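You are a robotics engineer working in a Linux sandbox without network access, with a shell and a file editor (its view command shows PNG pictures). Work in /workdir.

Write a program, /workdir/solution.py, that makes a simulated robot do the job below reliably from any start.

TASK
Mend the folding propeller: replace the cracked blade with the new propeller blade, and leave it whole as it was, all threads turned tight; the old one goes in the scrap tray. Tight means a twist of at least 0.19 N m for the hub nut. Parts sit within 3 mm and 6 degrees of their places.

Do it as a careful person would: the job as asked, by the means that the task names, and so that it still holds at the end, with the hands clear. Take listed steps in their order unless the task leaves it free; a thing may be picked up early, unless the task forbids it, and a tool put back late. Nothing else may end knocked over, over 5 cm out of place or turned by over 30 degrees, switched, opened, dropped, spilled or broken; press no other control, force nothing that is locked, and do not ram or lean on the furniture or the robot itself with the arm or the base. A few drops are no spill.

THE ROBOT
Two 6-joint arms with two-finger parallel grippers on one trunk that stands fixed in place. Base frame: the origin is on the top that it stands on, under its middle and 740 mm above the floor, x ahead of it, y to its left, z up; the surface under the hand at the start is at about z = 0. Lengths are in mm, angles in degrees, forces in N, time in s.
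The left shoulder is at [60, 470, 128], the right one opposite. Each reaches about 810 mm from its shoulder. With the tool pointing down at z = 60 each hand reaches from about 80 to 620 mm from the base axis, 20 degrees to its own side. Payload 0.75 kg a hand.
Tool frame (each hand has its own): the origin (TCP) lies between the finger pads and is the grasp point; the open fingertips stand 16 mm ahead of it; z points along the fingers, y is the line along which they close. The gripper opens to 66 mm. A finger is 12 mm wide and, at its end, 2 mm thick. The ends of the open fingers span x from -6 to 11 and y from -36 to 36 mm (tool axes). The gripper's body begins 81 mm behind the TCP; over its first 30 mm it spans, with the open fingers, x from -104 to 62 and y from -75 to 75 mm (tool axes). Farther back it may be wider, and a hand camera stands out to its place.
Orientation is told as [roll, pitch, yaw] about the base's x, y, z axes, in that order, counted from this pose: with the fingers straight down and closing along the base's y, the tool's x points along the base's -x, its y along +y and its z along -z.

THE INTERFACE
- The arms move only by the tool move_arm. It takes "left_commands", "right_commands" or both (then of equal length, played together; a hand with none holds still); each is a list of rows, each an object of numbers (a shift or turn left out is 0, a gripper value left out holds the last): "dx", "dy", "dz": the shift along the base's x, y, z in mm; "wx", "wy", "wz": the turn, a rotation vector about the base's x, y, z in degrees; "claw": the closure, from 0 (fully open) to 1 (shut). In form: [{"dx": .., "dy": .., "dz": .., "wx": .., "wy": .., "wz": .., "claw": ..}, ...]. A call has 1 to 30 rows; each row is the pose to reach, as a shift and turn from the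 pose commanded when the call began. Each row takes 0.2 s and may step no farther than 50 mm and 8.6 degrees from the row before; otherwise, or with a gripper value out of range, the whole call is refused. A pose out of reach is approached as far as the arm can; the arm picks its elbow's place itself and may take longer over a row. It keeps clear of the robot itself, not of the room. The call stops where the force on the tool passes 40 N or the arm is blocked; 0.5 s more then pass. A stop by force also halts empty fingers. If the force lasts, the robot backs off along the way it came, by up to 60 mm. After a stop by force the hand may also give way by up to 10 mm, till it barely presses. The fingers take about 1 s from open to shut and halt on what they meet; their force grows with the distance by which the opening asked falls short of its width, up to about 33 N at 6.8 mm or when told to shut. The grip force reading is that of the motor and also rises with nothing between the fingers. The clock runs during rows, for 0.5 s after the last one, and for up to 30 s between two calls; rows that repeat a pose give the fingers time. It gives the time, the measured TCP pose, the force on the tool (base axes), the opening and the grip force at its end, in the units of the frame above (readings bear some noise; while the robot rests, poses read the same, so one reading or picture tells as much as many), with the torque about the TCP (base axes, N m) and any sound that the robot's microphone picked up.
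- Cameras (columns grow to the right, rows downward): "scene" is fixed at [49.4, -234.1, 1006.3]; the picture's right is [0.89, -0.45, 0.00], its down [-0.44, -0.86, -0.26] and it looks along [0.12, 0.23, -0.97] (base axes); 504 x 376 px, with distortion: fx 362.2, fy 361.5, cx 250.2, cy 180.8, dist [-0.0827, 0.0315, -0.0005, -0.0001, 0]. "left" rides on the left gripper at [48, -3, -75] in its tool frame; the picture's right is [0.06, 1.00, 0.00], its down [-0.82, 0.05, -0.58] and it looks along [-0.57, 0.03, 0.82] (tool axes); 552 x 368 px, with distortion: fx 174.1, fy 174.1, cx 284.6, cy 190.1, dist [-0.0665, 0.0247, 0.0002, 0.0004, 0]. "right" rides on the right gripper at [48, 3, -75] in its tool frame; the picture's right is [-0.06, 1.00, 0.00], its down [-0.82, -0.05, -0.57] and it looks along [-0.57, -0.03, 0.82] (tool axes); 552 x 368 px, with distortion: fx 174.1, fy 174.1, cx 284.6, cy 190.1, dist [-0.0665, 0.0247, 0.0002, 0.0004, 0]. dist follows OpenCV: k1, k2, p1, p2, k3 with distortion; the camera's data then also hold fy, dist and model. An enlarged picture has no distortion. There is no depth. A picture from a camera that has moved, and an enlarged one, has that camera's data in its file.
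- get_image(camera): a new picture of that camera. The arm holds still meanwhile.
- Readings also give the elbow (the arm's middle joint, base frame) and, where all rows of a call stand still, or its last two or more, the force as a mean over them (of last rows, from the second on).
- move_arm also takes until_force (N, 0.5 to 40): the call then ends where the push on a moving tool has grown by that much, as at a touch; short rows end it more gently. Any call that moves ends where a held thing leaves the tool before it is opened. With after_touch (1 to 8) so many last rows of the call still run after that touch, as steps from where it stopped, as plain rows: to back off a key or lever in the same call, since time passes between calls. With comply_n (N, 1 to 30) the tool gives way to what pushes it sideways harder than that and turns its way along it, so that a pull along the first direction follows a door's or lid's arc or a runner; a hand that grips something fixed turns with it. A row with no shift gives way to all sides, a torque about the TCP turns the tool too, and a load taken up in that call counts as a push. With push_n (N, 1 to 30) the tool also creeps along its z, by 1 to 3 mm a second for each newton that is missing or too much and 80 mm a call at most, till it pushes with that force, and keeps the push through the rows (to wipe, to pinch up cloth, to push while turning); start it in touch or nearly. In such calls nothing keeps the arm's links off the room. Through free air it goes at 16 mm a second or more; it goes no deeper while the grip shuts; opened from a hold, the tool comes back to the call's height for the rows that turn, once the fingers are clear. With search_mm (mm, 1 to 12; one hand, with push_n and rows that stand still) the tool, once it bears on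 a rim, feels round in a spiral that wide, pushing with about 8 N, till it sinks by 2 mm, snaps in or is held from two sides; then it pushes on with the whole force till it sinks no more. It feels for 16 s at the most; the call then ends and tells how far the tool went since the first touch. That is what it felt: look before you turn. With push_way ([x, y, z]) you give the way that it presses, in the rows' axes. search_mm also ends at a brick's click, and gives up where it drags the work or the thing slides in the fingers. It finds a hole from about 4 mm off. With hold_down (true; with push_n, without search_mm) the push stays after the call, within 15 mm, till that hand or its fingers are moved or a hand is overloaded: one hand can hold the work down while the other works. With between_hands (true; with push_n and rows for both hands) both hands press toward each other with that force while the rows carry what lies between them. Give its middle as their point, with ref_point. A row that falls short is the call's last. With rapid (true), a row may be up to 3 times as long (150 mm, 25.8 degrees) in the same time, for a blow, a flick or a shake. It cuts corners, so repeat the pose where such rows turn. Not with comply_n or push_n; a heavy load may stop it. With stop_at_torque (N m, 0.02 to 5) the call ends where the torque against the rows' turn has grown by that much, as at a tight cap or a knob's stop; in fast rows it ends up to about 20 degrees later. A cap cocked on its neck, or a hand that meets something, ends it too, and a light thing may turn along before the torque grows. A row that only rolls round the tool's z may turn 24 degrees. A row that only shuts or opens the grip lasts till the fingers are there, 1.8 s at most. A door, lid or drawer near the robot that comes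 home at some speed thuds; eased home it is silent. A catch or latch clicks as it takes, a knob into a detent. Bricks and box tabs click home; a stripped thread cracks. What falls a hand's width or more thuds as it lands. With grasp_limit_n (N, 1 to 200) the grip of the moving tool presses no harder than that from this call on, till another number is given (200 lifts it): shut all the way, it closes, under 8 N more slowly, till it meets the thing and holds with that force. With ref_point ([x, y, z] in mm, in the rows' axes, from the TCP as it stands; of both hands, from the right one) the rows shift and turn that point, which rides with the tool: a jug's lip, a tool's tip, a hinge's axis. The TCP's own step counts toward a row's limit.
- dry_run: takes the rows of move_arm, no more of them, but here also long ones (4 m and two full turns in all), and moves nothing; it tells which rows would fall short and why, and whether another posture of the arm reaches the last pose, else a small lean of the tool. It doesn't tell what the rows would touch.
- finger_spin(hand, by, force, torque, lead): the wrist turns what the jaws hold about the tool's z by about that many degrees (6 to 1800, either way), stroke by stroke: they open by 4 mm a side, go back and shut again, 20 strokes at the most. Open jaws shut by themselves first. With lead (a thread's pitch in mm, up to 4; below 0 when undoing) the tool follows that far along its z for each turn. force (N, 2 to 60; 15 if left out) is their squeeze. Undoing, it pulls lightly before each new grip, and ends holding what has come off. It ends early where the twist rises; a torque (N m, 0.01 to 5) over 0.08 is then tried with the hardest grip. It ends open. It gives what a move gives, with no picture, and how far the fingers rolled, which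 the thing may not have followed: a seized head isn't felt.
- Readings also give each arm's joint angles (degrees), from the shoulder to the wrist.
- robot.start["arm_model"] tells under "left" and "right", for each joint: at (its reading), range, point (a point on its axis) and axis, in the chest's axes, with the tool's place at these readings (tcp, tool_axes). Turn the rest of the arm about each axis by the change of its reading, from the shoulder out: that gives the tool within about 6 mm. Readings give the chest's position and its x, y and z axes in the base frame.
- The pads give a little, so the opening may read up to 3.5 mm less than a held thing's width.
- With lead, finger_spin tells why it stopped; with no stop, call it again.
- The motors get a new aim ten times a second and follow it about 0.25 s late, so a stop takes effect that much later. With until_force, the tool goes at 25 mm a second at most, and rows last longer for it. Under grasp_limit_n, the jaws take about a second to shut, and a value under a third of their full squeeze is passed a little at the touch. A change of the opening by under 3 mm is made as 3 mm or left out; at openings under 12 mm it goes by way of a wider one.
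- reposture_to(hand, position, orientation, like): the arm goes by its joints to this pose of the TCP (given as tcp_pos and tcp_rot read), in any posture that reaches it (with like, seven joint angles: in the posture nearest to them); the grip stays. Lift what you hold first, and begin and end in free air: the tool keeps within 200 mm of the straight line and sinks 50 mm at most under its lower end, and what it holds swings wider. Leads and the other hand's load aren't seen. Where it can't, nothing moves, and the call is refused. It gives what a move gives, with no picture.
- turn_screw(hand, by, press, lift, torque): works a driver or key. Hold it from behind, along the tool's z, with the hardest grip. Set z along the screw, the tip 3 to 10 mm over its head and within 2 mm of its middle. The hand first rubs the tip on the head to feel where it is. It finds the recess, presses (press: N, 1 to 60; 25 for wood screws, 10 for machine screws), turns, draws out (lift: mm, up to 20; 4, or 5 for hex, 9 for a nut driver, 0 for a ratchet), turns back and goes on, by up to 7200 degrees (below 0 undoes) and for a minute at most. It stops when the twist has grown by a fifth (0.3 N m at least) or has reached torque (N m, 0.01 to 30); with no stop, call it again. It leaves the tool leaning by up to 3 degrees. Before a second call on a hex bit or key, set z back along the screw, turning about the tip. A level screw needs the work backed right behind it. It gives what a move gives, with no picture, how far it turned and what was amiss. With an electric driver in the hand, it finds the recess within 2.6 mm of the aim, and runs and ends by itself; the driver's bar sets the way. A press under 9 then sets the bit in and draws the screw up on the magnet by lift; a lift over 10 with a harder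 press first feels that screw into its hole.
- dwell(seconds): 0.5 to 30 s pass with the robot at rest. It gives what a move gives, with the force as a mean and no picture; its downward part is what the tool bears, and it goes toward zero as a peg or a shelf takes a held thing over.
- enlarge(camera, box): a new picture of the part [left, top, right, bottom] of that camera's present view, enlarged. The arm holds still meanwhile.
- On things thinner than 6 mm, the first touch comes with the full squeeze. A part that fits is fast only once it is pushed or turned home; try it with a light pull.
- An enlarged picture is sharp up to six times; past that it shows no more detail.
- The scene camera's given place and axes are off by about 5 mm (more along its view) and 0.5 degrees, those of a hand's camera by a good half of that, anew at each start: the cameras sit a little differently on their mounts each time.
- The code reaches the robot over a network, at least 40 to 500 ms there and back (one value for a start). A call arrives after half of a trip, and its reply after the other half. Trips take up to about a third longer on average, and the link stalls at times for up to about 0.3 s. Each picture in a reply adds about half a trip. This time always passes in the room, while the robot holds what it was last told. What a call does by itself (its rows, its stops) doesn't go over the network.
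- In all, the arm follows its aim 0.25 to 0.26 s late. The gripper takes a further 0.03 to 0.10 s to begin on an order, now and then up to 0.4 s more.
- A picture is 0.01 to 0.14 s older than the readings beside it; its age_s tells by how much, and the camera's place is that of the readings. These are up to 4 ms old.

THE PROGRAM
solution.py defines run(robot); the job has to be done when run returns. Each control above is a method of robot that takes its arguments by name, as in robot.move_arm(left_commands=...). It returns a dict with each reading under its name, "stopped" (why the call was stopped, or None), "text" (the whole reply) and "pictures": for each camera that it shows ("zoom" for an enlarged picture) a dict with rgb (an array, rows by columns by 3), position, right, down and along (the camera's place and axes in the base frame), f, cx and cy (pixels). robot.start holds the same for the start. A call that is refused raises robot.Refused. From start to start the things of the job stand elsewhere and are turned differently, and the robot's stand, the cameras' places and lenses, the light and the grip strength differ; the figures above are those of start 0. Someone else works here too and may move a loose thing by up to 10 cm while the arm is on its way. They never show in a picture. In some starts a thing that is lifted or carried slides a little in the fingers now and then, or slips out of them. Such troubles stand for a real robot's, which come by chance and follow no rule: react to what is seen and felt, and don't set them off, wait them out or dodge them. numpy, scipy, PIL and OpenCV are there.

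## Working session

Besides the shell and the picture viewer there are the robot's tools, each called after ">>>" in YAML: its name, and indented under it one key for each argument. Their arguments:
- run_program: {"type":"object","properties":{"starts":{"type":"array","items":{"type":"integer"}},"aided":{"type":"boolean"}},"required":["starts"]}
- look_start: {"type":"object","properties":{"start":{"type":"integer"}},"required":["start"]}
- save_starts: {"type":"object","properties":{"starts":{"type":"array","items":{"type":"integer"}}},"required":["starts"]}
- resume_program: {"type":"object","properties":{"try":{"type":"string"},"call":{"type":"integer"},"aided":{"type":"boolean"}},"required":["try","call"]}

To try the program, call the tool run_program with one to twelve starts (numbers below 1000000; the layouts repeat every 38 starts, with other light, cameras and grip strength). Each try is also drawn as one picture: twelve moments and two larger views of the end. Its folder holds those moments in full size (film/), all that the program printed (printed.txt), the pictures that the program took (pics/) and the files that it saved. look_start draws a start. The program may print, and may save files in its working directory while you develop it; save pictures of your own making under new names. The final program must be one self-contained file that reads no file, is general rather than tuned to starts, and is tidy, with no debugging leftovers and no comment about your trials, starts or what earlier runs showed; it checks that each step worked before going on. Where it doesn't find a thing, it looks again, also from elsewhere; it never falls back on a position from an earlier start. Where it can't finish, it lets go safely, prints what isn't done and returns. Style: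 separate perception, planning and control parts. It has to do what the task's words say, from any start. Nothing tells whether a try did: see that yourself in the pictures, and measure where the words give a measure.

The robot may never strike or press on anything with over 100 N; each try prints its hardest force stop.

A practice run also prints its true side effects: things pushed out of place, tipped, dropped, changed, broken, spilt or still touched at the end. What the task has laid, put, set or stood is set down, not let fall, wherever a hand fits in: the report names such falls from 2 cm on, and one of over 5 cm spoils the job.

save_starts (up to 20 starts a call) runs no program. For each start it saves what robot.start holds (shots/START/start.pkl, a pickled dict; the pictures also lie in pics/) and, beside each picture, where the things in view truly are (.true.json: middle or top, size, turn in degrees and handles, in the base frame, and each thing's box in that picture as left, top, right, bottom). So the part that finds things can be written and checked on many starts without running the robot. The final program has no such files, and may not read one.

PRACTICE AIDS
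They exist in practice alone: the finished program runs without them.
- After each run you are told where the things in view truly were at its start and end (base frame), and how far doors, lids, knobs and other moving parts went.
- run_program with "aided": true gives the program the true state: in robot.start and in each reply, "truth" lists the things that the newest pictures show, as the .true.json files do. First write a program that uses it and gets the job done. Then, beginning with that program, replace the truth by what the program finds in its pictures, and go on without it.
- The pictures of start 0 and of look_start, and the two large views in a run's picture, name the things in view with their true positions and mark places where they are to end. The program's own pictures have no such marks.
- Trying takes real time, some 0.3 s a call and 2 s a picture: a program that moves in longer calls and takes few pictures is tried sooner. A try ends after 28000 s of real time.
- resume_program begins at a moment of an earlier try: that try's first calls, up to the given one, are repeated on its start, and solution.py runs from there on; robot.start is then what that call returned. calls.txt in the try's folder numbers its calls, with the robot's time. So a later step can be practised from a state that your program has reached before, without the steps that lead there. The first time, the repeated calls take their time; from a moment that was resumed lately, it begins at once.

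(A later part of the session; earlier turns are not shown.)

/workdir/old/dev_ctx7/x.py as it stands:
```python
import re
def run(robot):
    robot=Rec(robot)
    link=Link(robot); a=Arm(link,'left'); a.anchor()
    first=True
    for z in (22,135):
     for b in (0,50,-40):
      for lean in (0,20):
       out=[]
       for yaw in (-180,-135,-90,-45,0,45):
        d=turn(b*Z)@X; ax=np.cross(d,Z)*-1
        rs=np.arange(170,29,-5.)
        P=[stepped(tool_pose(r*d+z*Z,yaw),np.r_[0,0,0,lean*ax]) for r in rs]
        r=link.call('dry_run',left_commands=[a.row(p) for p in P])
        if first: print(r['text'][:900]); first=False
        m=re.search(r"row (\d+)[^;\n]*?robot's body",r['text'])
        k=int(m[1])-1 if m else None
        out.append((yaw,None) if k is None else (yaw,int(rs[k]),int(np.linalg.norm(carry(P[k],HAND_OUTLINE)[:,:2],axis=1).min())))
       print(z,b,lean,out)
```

```bash
cd /workdir; cat dev/x.py; cat runs/039_start111/log.txt; ls runs/039_start111; wc -l dev/p*.py
```

```text
REPLAY=('038_start111',194)
class Done(BaseException): pass
_grasp=Hand.grasp
def tr(tag):
    log(tag,[(t['centre'],t['yaw'],t['tilt']) for t in _L[0].get('truth') or [] if t['name']=='propeller blade' and 'centre' in t and abs(t['centre'][2]-49)+abs(t['centre'][0]-215)>1])
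def grasp(s,part,grip):
    if not (part.name=='new blade' and part.fallen): return _grasp(s,part,grip)
    P=part.pose.copy(); log('pose',six(P))
    s.open_to(66)
    for yaw in (90,-90):
        for back in (40,70):
            goal=on_table(P)@tool_pose((50,0,90),yaw)@pose((back,0,0))
            if strain(s,goal)>20: log('strain',yaw,strain(s,goal)); continue
            s.travel(goal)
            views=s.see(carry(P,part.points))
            for k,v in enumerate(views): keep(f'side{k}',v,(part.shape,P))
    grip=tool_pose((-3.5,0,17.5))
    s.open_to(40); s.travel(shifted(P@grip,30*Z))
    goal=P@grip
    s.move(shifted(goal, 12 * Z), pace=10); s.settle(shifted(goal, 12 * Z), 1.5, angle=1.0, tries=2)
    s.move(goal, pace=4); s.settle(goal, 1.0, angle=1.0, tries=4)
    s.send([s.slack_aim()]); s.shut(2); st(s,'shut'); tr('shut')
    for h in (20,40,80,120):
        s.move(shifted(goal,h*Z),pace=5,free=False); s.look(); st(s,'up'); tr(h)
    s.send([s.aim]*5,[0.0]*5,grasp_limit_n=1); s.look(); st(s,'1N'); tr('1N')
    raise Done
Hand.grasp=grasp
_r3=run
def run(robot):
    try: _r3(robot)
    except Done: pass
#0 ===== look the propeller over 0.00
#11 find stand [0.73, 0.4, 0.37] [216.25 110.27   4.76   1.26   0.44   1.44] 0.56 443
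#14 mount [ 0.24  1.73  0.67 -0.16 -0.46  0.04] 1.00 322
#16 find stand [0.69, 0.27, -1.0] [220.99  93.76   0.64  -1.03  -0.7   -1.32] 0.82 620
#16 bearing [ 0.18 12.86 -1.71  1.12  0.71  2.77] 0.70 671 [0.08 0.12 0.28 0.15 0.16 0.04]
#16 bearing [ 0.   -0.01 -0.    0.    0.   -0.  ] 0.70 671 [0.08 0.12 0.28 0.15 0.15 0.04]
#17 blemish 0 0.00
#18 blemish 1 0.10
#22 mount [-2.18 -0.39 -5.46  0.18 -0.41  0.16] 1.00 319
#24 find stand [0.52, -1.0, -1.0] [210.03 102.19  -2.58   0.31  -0.5   -3.79] 0.74 572
#24 bearing [ 0.85  9.37  2.15 -0.33  0.51  5.24] 0.64 628 [0.08 0.15 0.3  0.18 0.16 0.05]
#24 bearing [ 0.   -0.01  0.    0.    0.    0.  ] 0.64 630 [0.08 0.15 0.29 0.17 0.16 0.05]
#25 blemish 0 0.00
#26 blemish 1 0.15
#26 ===== take the spinner off 35.70
#26 grip spinner left [ 2.5  0.  26.   0.   0.   0. ] [216.25 110.27  62.     0.     0.   -88.56] 15.00
#29 bearing [-1.22  0.11 -2.18 -0.23 -0.13 -0.07] 0.64 528 [0.06 0.14 0.25 0.15 0.12 0.05]
#32 bearing [-0.72  0.51 -0.28 -0.23 -0.1  -0.09] 0.60 740 [0.04 0.1  0.11 0.13 0.06 0.04]
#37 shut on spinner left [215.99 109.34  89.8    0.2   -0.05 -88.5 ] F [3.1, -5.3, 2.6] T [0.32, 0.41, -0.02] w 35.10 g 33.00 t 51.10
#38 heard: pop
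#38 lifted left [215.13 109.68 123.24   0.01   0.36 -88.45] F [-0.1, -0.1, -8.6] T [-0.29, -0.21, -0.01] w 35.10 g 32.80 t 54.50
#40    unsure [ 0.53  0.06  0.87 -0.43  0.27  0.  ] 0.53 0.67
#40 load spinner [ 1.48  0.03 28.56 -0.1   0.12  0.06] [ 0.54  0.03  0.75 -0.3   0.07  0.  ] 0.53 129 [0.05 0.05 0.18 0.17 0.28 0.3 ]
#40    truth spinner [214.0, 101.0, 119.0] -90.00 0
#40 bearing [ 0.39 -0.13  0.74  0.09  0.05 -0.01] 0.87 636 [0.04 0.1  0.14 0.13 0.07 0.04]
#40 parking spinner [ 90.     0.     0.     0.     0.   -90.06] [306.22 112.54] 4.50
#43 load spinner [ 1.37  0.08 28.89 -0.04  0.53  0.06] [-0.11  0.05  0.33  0.07  0.42 -0.  ] 0.91 221 [0.04 0.04 0.19 0.11 0.37 0.81]
#43    truth spinner [304.0, 103.0, 44.0] -90.00 1
#45 down left [306.49 110.8   30.42  -0.07  -0.88 -88.85] F [3.2, -4.3, 20.4] T [0.45, 0.35, -0.06] w 35.10 g 32.70 t 64.10
#48 ===== take the hub nut off 68.30
#48 grip hub nut left [ 1.   0.  19.5  0.   0.   0. ] [216.25 110.27  62.     0.     0.   -88.56] 15.00
#52 bearing [-0.4   0.09 -1.33 -0.21  0.01  0.06] 0.76 941 [0.03 0.09 0.09 0.12 0.05 0.04]
#55 bearing [-0.24 -0.5   0.3   0.21  0.06 -0.1 ] 0.65 782 [0.03 0.08 0.08 0.1  0.05 0.03]
#55 seat hub nut (np.float64(62.0),) [ 0.02  0.02 61.92 -0.09  0.06 -0.  ] 0.48 175
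#57 strokes left [215.64 109.64  82.09   0.07  -0.15 -88.23] F [-0.2, -1.1, -1.2] T [-0.06, -0.12, -0.04] w 35.70 g 0.00 t 85.60
#59 bearing [ 0.28 -0.3   0.23  0.14 -0.03 -0.46] 0.64 705 [0.03 0.09 0.08 0.11 0.05 0.04]
#59 seat hub nut (np.float64(62.915316220003284),) [-0.01 -0.09 62.71 -0.17  0.15 -0.  ] 0.48 175
#61 strokes left [215.82 109.35  83.3    0.19  -0.11 -87.89] F [1.2, 0.1, -2.0] T [-0.29, -0.06, 0.01] w 35.70 g 0.10 t 95.70
#63 bearing [ 0.03 -0.02 -0.1  -0.04  0.03  0.02] 0.63 704 [0.03 0.08 0.08 0.11 0.05 0.04]
#63 seat hub nut (np.float64(63.70037324677716),) [ 0.01 -0.08 63.58 -0.13  0.09 -0.  ] 0.44 160
#65 strokes left [215.84 109.32  84.1    0.06  -0.14 -88.07] F [0.1, -1.9, -1.0] T [-0.16, -0.15, -0.02] w 35.50 g 0.00 t 105.80
#67 bearing [-0.31  0.19  0.14 -0.14  0.02 -0.01] 0.64 714 [0.03 0.08 0.08 0.11 0.05 0.04]
#67 seat hub nut (np.float64(64.57101551699799),) [ 0.02 -0.02 64.56 -0.14  0.02 -0.  ] 0.44 162
#69 strokes left [215.53 109.51  85.42   0.14  -0.29 -88.28] F [-1.6, 3.1, -2.3] T [-0.22, -0.15, -0.03] w 35.10 g 0.00 t 115.70
#71 bearing [ 0.06 -0.26  0.03 -0.02  0.04 -0.06] 0.64 716 [0.03 0.08 0.08 0.11 0.05 0.04]
#71 seat hub nut (np.float64(65.55068850332036),) [-0.01 -0.08 65.38 -0.22  0.16 -0.  ] 0.45 164
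#73 strokes left [215.78 109.26  86.23   0.19  -0.31 -88.04] F [0.8, -1.8, 0.9] T [0.08, 0.04, 0.0] w 35.70 g 0.00 t 125.60
#75 bearing [ 0.13  0.35  0.18  0.05 -0.02 -0.17] 0.65 727 [0.03 0.09 0.08 0.11 0.05 0.04]
#75 seat hub nut (np.float64(66.37659923316254),) [-0.01  0.02 66.41 -0.06  0.04 -0.  ] 0.44 160
#77 strokes left [216.01 109.71  87.49   0.2   -0.35 -88.1 ] F [1.9, -1.8, -0.1] T [-0.03, 0.11, 0.0] w 35.70 g 0.00 t 135.90
#79 bearing [ 0.16 -0.28 -0.1   0.07 -0.12  0.33] 0.65 731 [0.03 0.08 0.08 0.11 0.05 0.04]
#79 seat hub nut (np.float64(67.39836942464805),) [-0.02 -0.07 67.22 -0.2   0.06 -0.  ] 0.45 166
#81 strokes left [214.98 109.42  88.29   0.13  -0.17 -88.08] F [-0.2, -0.1, -1.4] T [-0.13, -0.14, -0.03] w 35.70 g 0.10 t 146.20
#83 bearing [-0.09  0.22  0.03 -0.1   0.13 -0.11] 0.64 730 [0.03 0.09 0.08 0.12 0.05 0.04]
#83 seat hub nut (np.float64(68.2180289964753),) [ 0.01 -0.04 68.18 -0.18  0.05 -0.  ] 0.41 150
#85 strokes left [215.39 109.65  89.1    0.19  -0.39 -88.49] F [-0.7, 0.8, -1.4] T [-0.15, -0.04, 0.03] w 35.50 g 0.00 t 156.30
#87 bearing [ 0.26 -0.09  0.02  0.14 -0.07  0.21] 0.65 735 [0.03 0.08 0.09 0.11 0.05 0.04]
#87 seat hub nut (np.float64(69.1),) [ 0.01 -0.04 69.09 -0.03  0.01 -0.  ] 0.45 164
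#89 strokes left [215.24 109.45  89.93   0.07  -0.24 -88.07] F [0.7, 0.2, -0.3] T [0.0, -0.07, -0.03] w 35.50 g 0.10 t 166.10
#91 bearing [-0.41  0.08 -0.4  -0.13  0.02 -0.25] 0.65 735 [0.03 0.09 0.08 0.12 0.05 0.04]
#91 seat hub nut (np.float64(69.1),) [-0.13  0.07 68.98 -0.5  -0.03  0.  ] 0.44 159
#93 shut on hub nut left [215.54 109.35  89.12   0.34  -0.38 -88.33] F [3.9, -4.9, 2.4] T [0.3, 0.19, -0.01] w 24.10 g 33.10 t 169.80
#94 lifted left [214.81 108.49 115.26   0.12  -0.48 -88.47] F [0.0, 0.0, -9.5] T [-0.35, -0.04, 0.02] w 24.10 g 33.10 t 172.60
#96    unsure [-0.27 -0.02  0.2  -0.07 -0.09 -0.  ] 0.44 0.80
#96 load hub nut [ 0.81 -0.04 20.29  0.33  0.38  0.23] [-0.22 -0.04  0.15 -0.01 -0.    0.  ] 0.44 116 [0.21 0.09 0.29 0.28 0.29 0.3 ]
#96    truth hub nut [214.0, 99.0, 104.0] 105.00 0
#96 bearing [ 0.44  0.14  1.08  0.09 -0.06  0.53] 0.85 796 [0.04 0.1  0.11 0.14 0.06 0.05]
#96 parking hub nut [-90.    40.     0.     0.     0.   -90.23] [125.27 147.99] 4.92
#99 load hub nut [ 0.87  0.07 20.11  0.05  0.51  0.23] [ 0.06  0.11 -0.18 -0.28  0.13  0.  ] 0.86 230 [0.23 0.07 0.25 0.28 0.38 0.16]
#99    truth hub nut [121.0, 138.0, 31.0] 104.00 0
#101 down left [124.77 147.19  20.12  -0.13  -0.88 -88.86] F [-1.8, -4.5, 17.7] T [0.47, 0.0, -0.08] w 24.10 g 32.40 t 183.00
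#104 ===== take the clamp bar off 187.20
#104 grip clamp bar left [ 3.  0. 18.  0.  0.  0.] [216.25 110.27  53.     0.     0.   -88.56] 15.00
#107 bearing [ 0.6   0.21 -0.22 -0.05  0.1   0.1 ] 0.86 705 [0.06 0.14 0.23 0.16 0.1  0.05]
#110 bearing [-1.07 -0.07 -0.56 -0.04 -0.04 -0.15] 0.84 1004 [0.03 0.09 0.08 0.11 0.05 0.04]
#114 shut on clamp bar left [216.75 106.65  69.15   0.09  -0.06 -88.61] F [1.2, -0.9, -0.3] T [0.05, 0.1, -0.03] w 23.40 g 32.70 t 200.20
#115 lifted left [216.34 106.53 112.16  -0.15  -0.26 -88.68] F [-0.4, 0.3, -8.4] T [-0.27, -0.18, -0.02] w 23.40 g 33.30 t 204.00
#117 load clamp bar [ 3.94  0.   16.33  0.18  0.68  0.05] [0.29 0.   0.18 0.09 0.62 0.1 ] 0.74 239 [0.04 0.06 0.1  0.48 0.21 0.05]
#117    truth clamp bar [216.0, 100.0, 102.0] -90.00 0
#117 bearing [ 0.73 -0.57  0.81  0.25 -0.01  0.1 ] 0.73 308 [0.04 0.15 0.16 0.16 0.11 0.05]
#117 parking clamp bar [ 90.   100.     0.     0.     0.   -90.05] [303.7  212.51] 6.73
#120 load clamp bar [ 3.87 -0.03 16.38  0.49  0.37  0.04] [-0.07 -0.03  0.05  0.31 -0.31 -0.01] 0.78 249 [0.04 0.06 0.1  0.49 0.2  0.05]
#120    truth clamp bar [306.0, 202.0, 28.0] -90.00 1
#122 down left [303.18 209.91  18.1    0.54  -0.41 -88.53] F [-1.1, 4.1, 19.9] T [0.39, 0.57, -0.01] w 23.40 g 32.60 t 214.10
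#125 ===== put the cracked blade in the scrap tray 218.20
#127 tray 0.93 [ 318. -236.    0.    0.    0.  162.] [ 324.07 -235.1    -0.68    1.14    0.25  160.09] 0.64 151 [1.82 1.19 1.85 0.53 0.66 0.63]
#127 grip cracked blade right [  15.48   -0.     17.85    0.     -8.   -180.  ] [216.9   84.28  45.     0.     0.   -88.56] 2.77
#130 bearing [-0.78 -1.09 -0.84  0.02  0.1   0.13] 0.87 556 [0.07 0.22 0.29 0.13 0.14 0.05]
#133 bearing [ 0.35 -1.42 -0.48  0.05  0.01 -0.13] 0.77 638 [0.03 0.14 0.13 0.09 0.07 0.03]
#143 shut on cracked blade right [217.24  70.98  66.78  -0.28  -8.16  91.5 ] F [-2.8, -10.6, -0.5] T [0.17, 0.01, 0.01] w 16.30 g 32.90 t 247.60
#144 lifted right [217.69  72.42  85.98  -0.24  -7.75  91.07] F [1.5, 5.4, -5.7] T [0.29, -0.01, -0.01] w 16.30 g 32.90 t 250.20
#146 load cracked blade [ -9.71   0.06  23.72   0.22  -7.75 179.67] [ 0.37  0.06  0.28  0.06 -0.4  -0.35] 0.87 124 [0.57 0.07 0.77 0.7  0.42 0.1 ]
#146    truth cracked blade [215.0, -1.0, 69.0] -90.00 0
#146 bearing [-0.56  3.52  0.84 -0.3  -0.32 -0.03] 0.66 229 [0.08 0.42 0.22 0.15 0.24 0.08]
#148 tray 0.22 [ 320.07 -231.1     0.      0.      0.    159.  ] [ 323.66 -227.23   -0.13   -0.36    0.63  161.11] 0.91 43 [1.06 1.17 1.98 0.99 0.69 0.44]
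#151 load cracked blade [-10.     0.09  24.08   0.33  -8.55 179.66] [-0.29  0.03  0.36 -0.11  0.79  0.01] 0.95 138 [0.47 0.05 0.62 0.68 0.39 0.09]
#151    truth cracked blade [310.0, -247.0, 28.0] -21.00 1
#153 down right [ 263.28 -205.67   28.51   -0.57   -8.55  160.82] F [-0.1, 1.3, 22.0] T [-0.41, 0.16, 0.09] w 16.30 g 33.20 t 263.40
#159 tray 0.35 [ 319.66 -227.23    0.      0.      0.    159.  ] [ 325.26 -227.      3.54   -0.53    0.13  160.77] 0.94 90 [0.27 0.31 0.89 0.78 0.72 0.25]
#159 in tray [ 251.27 -201.28   10.16   -0.11   -0.03  -19.41] [ 0.67 -0.17  3.98 -0.38  0.1  -0.48] 1.00 155
#159 ===== fit the new blade 272.10
#162 find new blade [0.58, 0.57, 0.56, 0.55, 0.43, 0.38]
#162    fit [201.3  422.43  28.52   1.2   -1.05   8.21] 1.59 0.83 205
#162    fit [ 351.29  448.61   23.04   -0.6    -0.24 -175.68] 0.65 0.74 184
#162    fit [243.99 442.74   5.45   0.84  -0.64  18.56] 1.05 0.44 108
#162    fit [ 376.77  481.79    1.36   -0.64   -0.7  -176.  ] 0.95 0.79 194
#162    fit [ 350.61  448.13   23.45   -0.6    -0.21 -175.6 ] 0.63 0.73 180
#162    fit [201.6  422.93  28.16   1.18  -1.02   8.33] 1.56 0.83 204
#162    fit [ 378.69  483.98   -0.13   -0.55   -0.9  -175.88] 1.06 0.78 192
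#162    fit [221.24 456.72   5.86   0.76  -1.1    9.85] 1.34 0.73 181
#162    truth propeller blade [277.0, 416.0, 28.0] 8.00 0
#162    truth propeller blade [215.0, 203.0, 49.0] 90.00 0
#162    truth cracked blade [311.0, -245.0, 8.0] -21.00 0
#162    truth blade rest [275.0, 416.0, 12.0] -82.00 0
#165 find new blade [0.95, 0.92, 0.91, 0.91, 0.52, 0.44]
#165    fit [195.68 406.55  18.07  -0.39  -1.95  10.19] 1.99 0.95 235
#165    fit [ 343.7   429.91   15.01    0.64   -1.2  -171.32] 1.36 0.57 140
#165    fit [196.21 407.66  20.96  -0.09  -0.46   9.67] 0.47 0.93 229
#165    fit [ 343.07  430.7    19.83    0.03    0.01 -171.31] 0.03 0.57 141
#165    fit [ 343.99  429.91   15.25    0.62   -1.28 -171.44] 1.42 0.58 144
#165    fit [195.66 406.51  17.96  -0.4   -2.    10.21] 2.04 0.95 235
#165    fit [ 343.02  430.72   19.98    0.03    0.01 -171.34] 0.03 0.57 142
#165    fit [196.2  407.66  20.96  -0.1   -0.46   9.67] 0.47 0.93 229
#165    truth propeller blade [277.0, 416.0, 28.0] 8.00 0
#165    truth propeller blade [215.0, 203.0, 49.0] 90.00 0
#165    truth cracked blade [311.0, -245.0, 8.0] -21.00 0
#165    truth blade rest [275.0, 416.0, 12.0] -82.00 0
#165 grip new blade left [20.5  0.  17.5  0.   0.   0. ] [195.68 406.55  18.07  -0.39  -1.95  10.19] 18.78
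#168 find new blade [0.93, 0.9, 0.88, 0.86, 0.49, 0.44]
#168    fit [194.65 408.22  20.65   0.07  -0.28   9.63] 0.29 1.00 261
#168    fit [194.55 408.18  21.54   0.03   0.03   9.63] 0.04 1.00 261
#168    fit [ 338.89  431.85   18.25   -0.28   -1.4  -171.03] 1.43 0.35 92
#168    fit [194.65 408.22  20.64   0.07  -0.29   9.63] 0.30 1.00 261
#168    fit [ 344.3   433.28   22.73   -0.02    0.44 -170.61] 0.44 0.43 111
#168    fit [194.55 408.18  21.54   0.04   0.03   9.63] 0.05 1.00 261
#168    truth propeller blade [277.0, 416.0, 28.0] 8.00 0
#168    truth propeller blade [215.0, 203.0, 49.0] 90.00 0
#168    truth cracked blade [311.0, -245.0, 8.0] -21.00 0
#168    truth blade rest [275.0, 416.0, 12.0] -82.00 0
#172 close new blade [194.26 409.29  22.41  -0.35   0.24   9.64] [-0.4   1.07  1.77 -0.5   0.45  0.01] 0.92 342 [0.04 0.03 0.25 0.35 0.15 0.05]
#176 shut on new blade left [215.19 413.73  40.29  -0.8    0.18  10.07] F [4.1, -2.7, -0.4] T [-0.05, -0.06, 0.09] w 17.50 g 33.10 t 312.00
#179 load new blade [21.29  0.31 17.85 -0.35 -0.19  0.59] [-0.04  0.31 -0.1   0.11 -0.27  0.17] 0.79 235 [0.03 0.03 0.12 0.28 0.17 0.08]
#180 STOPPED move_arm stopped in row 5 (left hand): the held thing left the tool; the commanded pose is now the measured one
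#181 TROUBLE the left arm did not get there: stopped in row 5 (left hand): the held thing left the tool; the commanded pose is now the measured one 318.10
#181    truth propeller blade [286.0, 349.0, 2.0] 11.00 177
#181    truth propeller blade [215.0, 203.0, 49.0] 90.00 0
#181    truth clamp bar [304.0, 203.0, 5.0] -90.00 0
#181    truth hub nut [121.0, 137.0, 8.0] 104.00 0
#181    truth spinner [305.0, 101.0, 23.0] -90.00 0
#181    truth cracked blade [311.0, -245.0, 8.0] -21.00 0
#181    truth blade rest [275.0, 416.0, 12.0] -82.00 0
#181    truth scrap tray [313.0, -246.0, 14.0] -110.00 0
#181    truth parts bin [550.0, 440.0, 30.0] -90.00 0
#181    truth field case [570.0, -330.0, 38.0] -90.00 0
#181    truth parts bin [550.0, 610.0, 30.0] -90.00 0
#181    truth leaflet [560.0, 94.0, 133.0] -102.00 0
#187 find new blade [0.89, 0.87, 0.76, 0.75, 0.6, 0.6, 0.47, 0.44, 0.39]
#187    fit [206.12 337.77   1.46  -0.47   0.01  13.16] 0.47 0.81 200
#187    fit [ 351.47  370.21    0.08    0.2    -0.12 -167.56] 0.23 0.57 141
#187    fit [206.3  339.12   5.42   0.23   1.59  12.66] 1.60 0.78 193
#187    fit [ 353.43  379.01   12.58   -0.96    0.91 -164.79] 1.33 0.40 100
#187    fit [ 351.43  370.24    0.16    0.15   -0.15 -167.57] 0.22 0.57 141
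#187    fit [206.12 337.76   1.45  -0.48   0.01  13.16] 0.48 0.81 200
#187    fit [ 354.08  379.38   12.81   -0.9     0.88 -164.77] 1.26 0.39 97
#187    fit [206.29 339.15   5.52   0.25   1.63  12.64] 1.65 0.78 193
#187    fit [205.43 332.18 -12.48 -17.63  -6.19  15.66] 18.65 1.00 261
#187    fit [ 355.33  368.21   -9.15   -2.54  -12.25 -171.65] 12.50 0.59 153
#187    fit [205.53 332.57 -11.63 -17.19  -5.63  15.44] 18.06 1.00 261
#187    fit [ 354.6   368.71   -7.29   -3.84  -11.8  -171.48] 12.40 0.59 145
#187    fit [ 355.41  368.18   -9.28   -2.42  -12.2  -171.64] 12.43 0.59 153
#187    fit [205.43 332.17 -12.5  -17.74  -6.2   15.67] 18.76 1.00 261
#187    fit [ 345.49  381.44   25.57   -6.17   10.95 -161.1 ] 12.55 0.45 111
#187    fit [205.56 332.86 -11.11 -16.43  -5.32  15.28] 17.24 1.00 261
#187    truth propeller blade [286.0, 349.0, 2.0] 11.00 177
#187    truth propeller blade [215.0, 203.0, 49.0] 90.00 0
#187    truth cracked blade [311.0, -245.0, 8.0] -21.00 0
#187    truth blade rest [275.0, 416.0, 12.0] -82.00 0
#187 grip new blade left [20.5  0.  17.5  0.   0.   0. ] [205.43 332.18 -12.48 -17.63  -6.19  15.66] 5.16
#190 find new blade [0.81, 0.8, 0.58, 0.58, 0.44, 0.42, 0.38, 0.37, 0.35]
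#190    fit [205.3  339.73   0.61  -1.17   0.23  12.63] 1.19 0.98 254
#190    fit [ 351.56  374.58    3.8     0.09    0.69 -166.12] 0.70 0.36 94
#190    fit [ 354.08  375.65    2.56    0.08    0.48 -165.53] 0.49 0.36 93
#190    fit [205.3  339.73   0.66  -1.16   0.25  12.64] 1.19 0.98 255
#190    fit [205.5  339.4   -0.1   -5.26   0.17  12.85] 5.26 1.00 260
#190    fit [ 346.36  370.19   -4.04  -13.17  -10.79 -168.78] 16.97 0.54 139
#190    fit [ 346.86  370.28   -4.5   -12.23  -10.53 -168.73] 16.09 0.53 138
#190    fit [205.5  339.4   -0.03  -5.26   0.22  12.84] 5.26 1.00 260
#190    truth propeller blade [286.0, 349.0, 2.0] 11.00 177
#190    truth propeller blade [215.0, 203.0, 49.0] 90.00 0
#190    truth cracked blade [311.0, -245.0, 8.0] -21.00 0
#190    truth blade rest [275.0, 416.0, 12.0] -82.00 0
#194 close new blade [205.49 340.19   0.39  -3.13  -0.35  12.78] [-0.01  0.79  0.49  2.2  -0.04 -0.07] 0.86 318 [0.07 0.07 0.22 0.58 0.2  0.07]
#194 pose [205.49 340.19   0.39  -3.13  -0.35  12.78]
#214 shut left [201.12 340.85  16.58  -3.06  -0.33  12.22] F [3.8, -2.8, 0.2] T [-0.14, -0.18, -0.04] w 17.90 g 4.30 t 412.80
#214 shut [([286.0, 349.0, 2.0], 12.0, 176)]
#216 up left [203.01 339.44  40.74  -3.73  -0.95  12.58] F [0.1, -2.6, -10.4] T [-0.11, -0.28, -0.04] w 17.50 g 3.00 t 414.80
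#216 20 [([288.0, 347.0, 15.0], 12.0, 168)]
#218 up left [202.39 339.76  60.97  -4.05  -0.9   12.84] F [1.3, -3.2, -9.4] T [-0.22, -0.24, 0.04] w 17.50 g 2.80 t 416.90
#218 40 [([286.0, 347.0, 25.0], 11.0, 161)]
#220 up left [201.91 340.24 101.14  -3.68  -0.99  12.66] F [2.8, 0.7, -9.2] T [-0.29, -0.17, 0.02] w 17.30 g 1.50 t 420.00
#220 80 [([278.0, 345.0, 47.0], 10.0, 146)]
#222 up left [200.87 340.24 142.3   -4.    -1.05  12.88] F [0.9, -0.4, -4.4] T [0.21, 0.07, 0.0] w 16.30 g 3.50 t 423.70
#222 120 [([260.0, 341.0, 68.0], 8.0, 127)]
#224 1N left [201.07 339.94 142.71  -4.1   -1.04  12.88] F [2.6, -2.6, -4.2] T [0.05, -0.05, 0.0] w 16.30 g 4.20 t 425.90
#224 1N [([260.0, 341.0, 68.0], 8.0, 127)]
calls.txt
film
film.png
log.txt
pics
printed.txt
rec.pkl
room.png
solution.py
v010_scene.pkl
v010_scene.png
v014_mount.pkl
v014_mount.png
v016_bearing.pkl
v016_bearing.png
v017_wing0.pkl
v017_wing0.png
v018_wing1.pkl
v018_wing1.png
v022_mount.pkl
v022_mount.png
v024_bearing.pkl
v024_bearing.png
v025_wing0.pkl
v025_wing0.png
v026_wing1.pkl
v026_wing1.png
v029_bearing.pkl
v029_bearing.png
v032_bearing.pkl
v032_bearing.png
v040_bearing.pkl
v040_bearing.png
v040_load.pkl
v040_load.png
v043_load.pkl
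v043_load.png
v052_bearing.pkl
v052_bearing.png
v055_bearing.pkl
v055_bearing.png
v055_seat.pkl
v055_seat.png
v059_bearing.pkl
v059_bearing.png
v059_seat.pkl
v059_seat.png
v063_bearing.pkl
v063_bearing.png
v063_seat.pkl
v063_seat.png
v067_bearing.pkl
v067_bearing.png
v067_seat.pkl
v067_seat.png
v071_bearing.pkl
v071_bearing.png
v071_seat.pkl
v071_seat.png
v075_bearing.pkl
v075_bearing.png
v075_seat.pkl
v075_seat.png
v079_bearing.pkl
v079_bearing.png
v079_seat.pkl
v079_seat.png
v083_bearing.pkl
v083_bearing.png
v083_seat.pkl
v083_seat.png
v087_bearing.pkl
v087_bearing.png
v087_seat.pkl
v087_seat.png
v091_bearing.pkl
v091_bearing.png
v091_seat.pkl
v091_seat.png
v096_bearing.pkl
v096_bearing.png
v096_load.pkl
v096_load.png
v099_load.pkl
v099_load.png
v107_bearing.pkl
v107_bearing.png
v110_bearing.pkl
v110_bearing.png
v117_bearing.pkl
v117_bearing.png
v117_load.pkl
v117_load.png
v120_load.pkl
v120_load.png
v127_tray.pkl
v127_tray.png
v130_bearing.pkl
v130_bearing.png
v133_bearing.pkl
v133_bearing.png
v146_bearing.pkl
v146_bearing.png
v146_load.pkl
v146_load.png
v148_tray.pkl
v148_tray.png
v151_load.pkl
v151_load.png
v159_intray.pkl
v159_intray.png
v159_tray.pkl
v159_tray.png
v162_find.pkl
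v162_find.png
v165_find.pkl
v165_find.png
v168_find.pkl
v168_find.png
v172_close.pkl
v172_close.png
v179_load.pkl
v179_load.png
v187_find.pkl
v187_find.png
v190_find.pkl
v190_find.png
v194_close.pkl
v194_close.png
v198_side0.pkl
v198_side0.png
v198_side1.pkl
v198_side1.png
v201_side0.pkl
v201_side0.png
v201_side1.pkl
v201_side1.png
v205_side0.pkl
v205_side0.png
v205_side1.pkl
v205_side1.png
v208_side0.pkl
v208_side0.png
v208_side1.pkl
v208_side1.png
  113 dev/p0_geom.py
  309 dev/p1_vision.py
  111 dev/p2_shapes.py
  195 dev/p3_find.py
  266 dev/p4_arm.py
  213 dev/p5_plan.py
  432 dev/p6_skills.py
  236 dev/p7_job.py
   10 dev/pic.py
 1885 total
```

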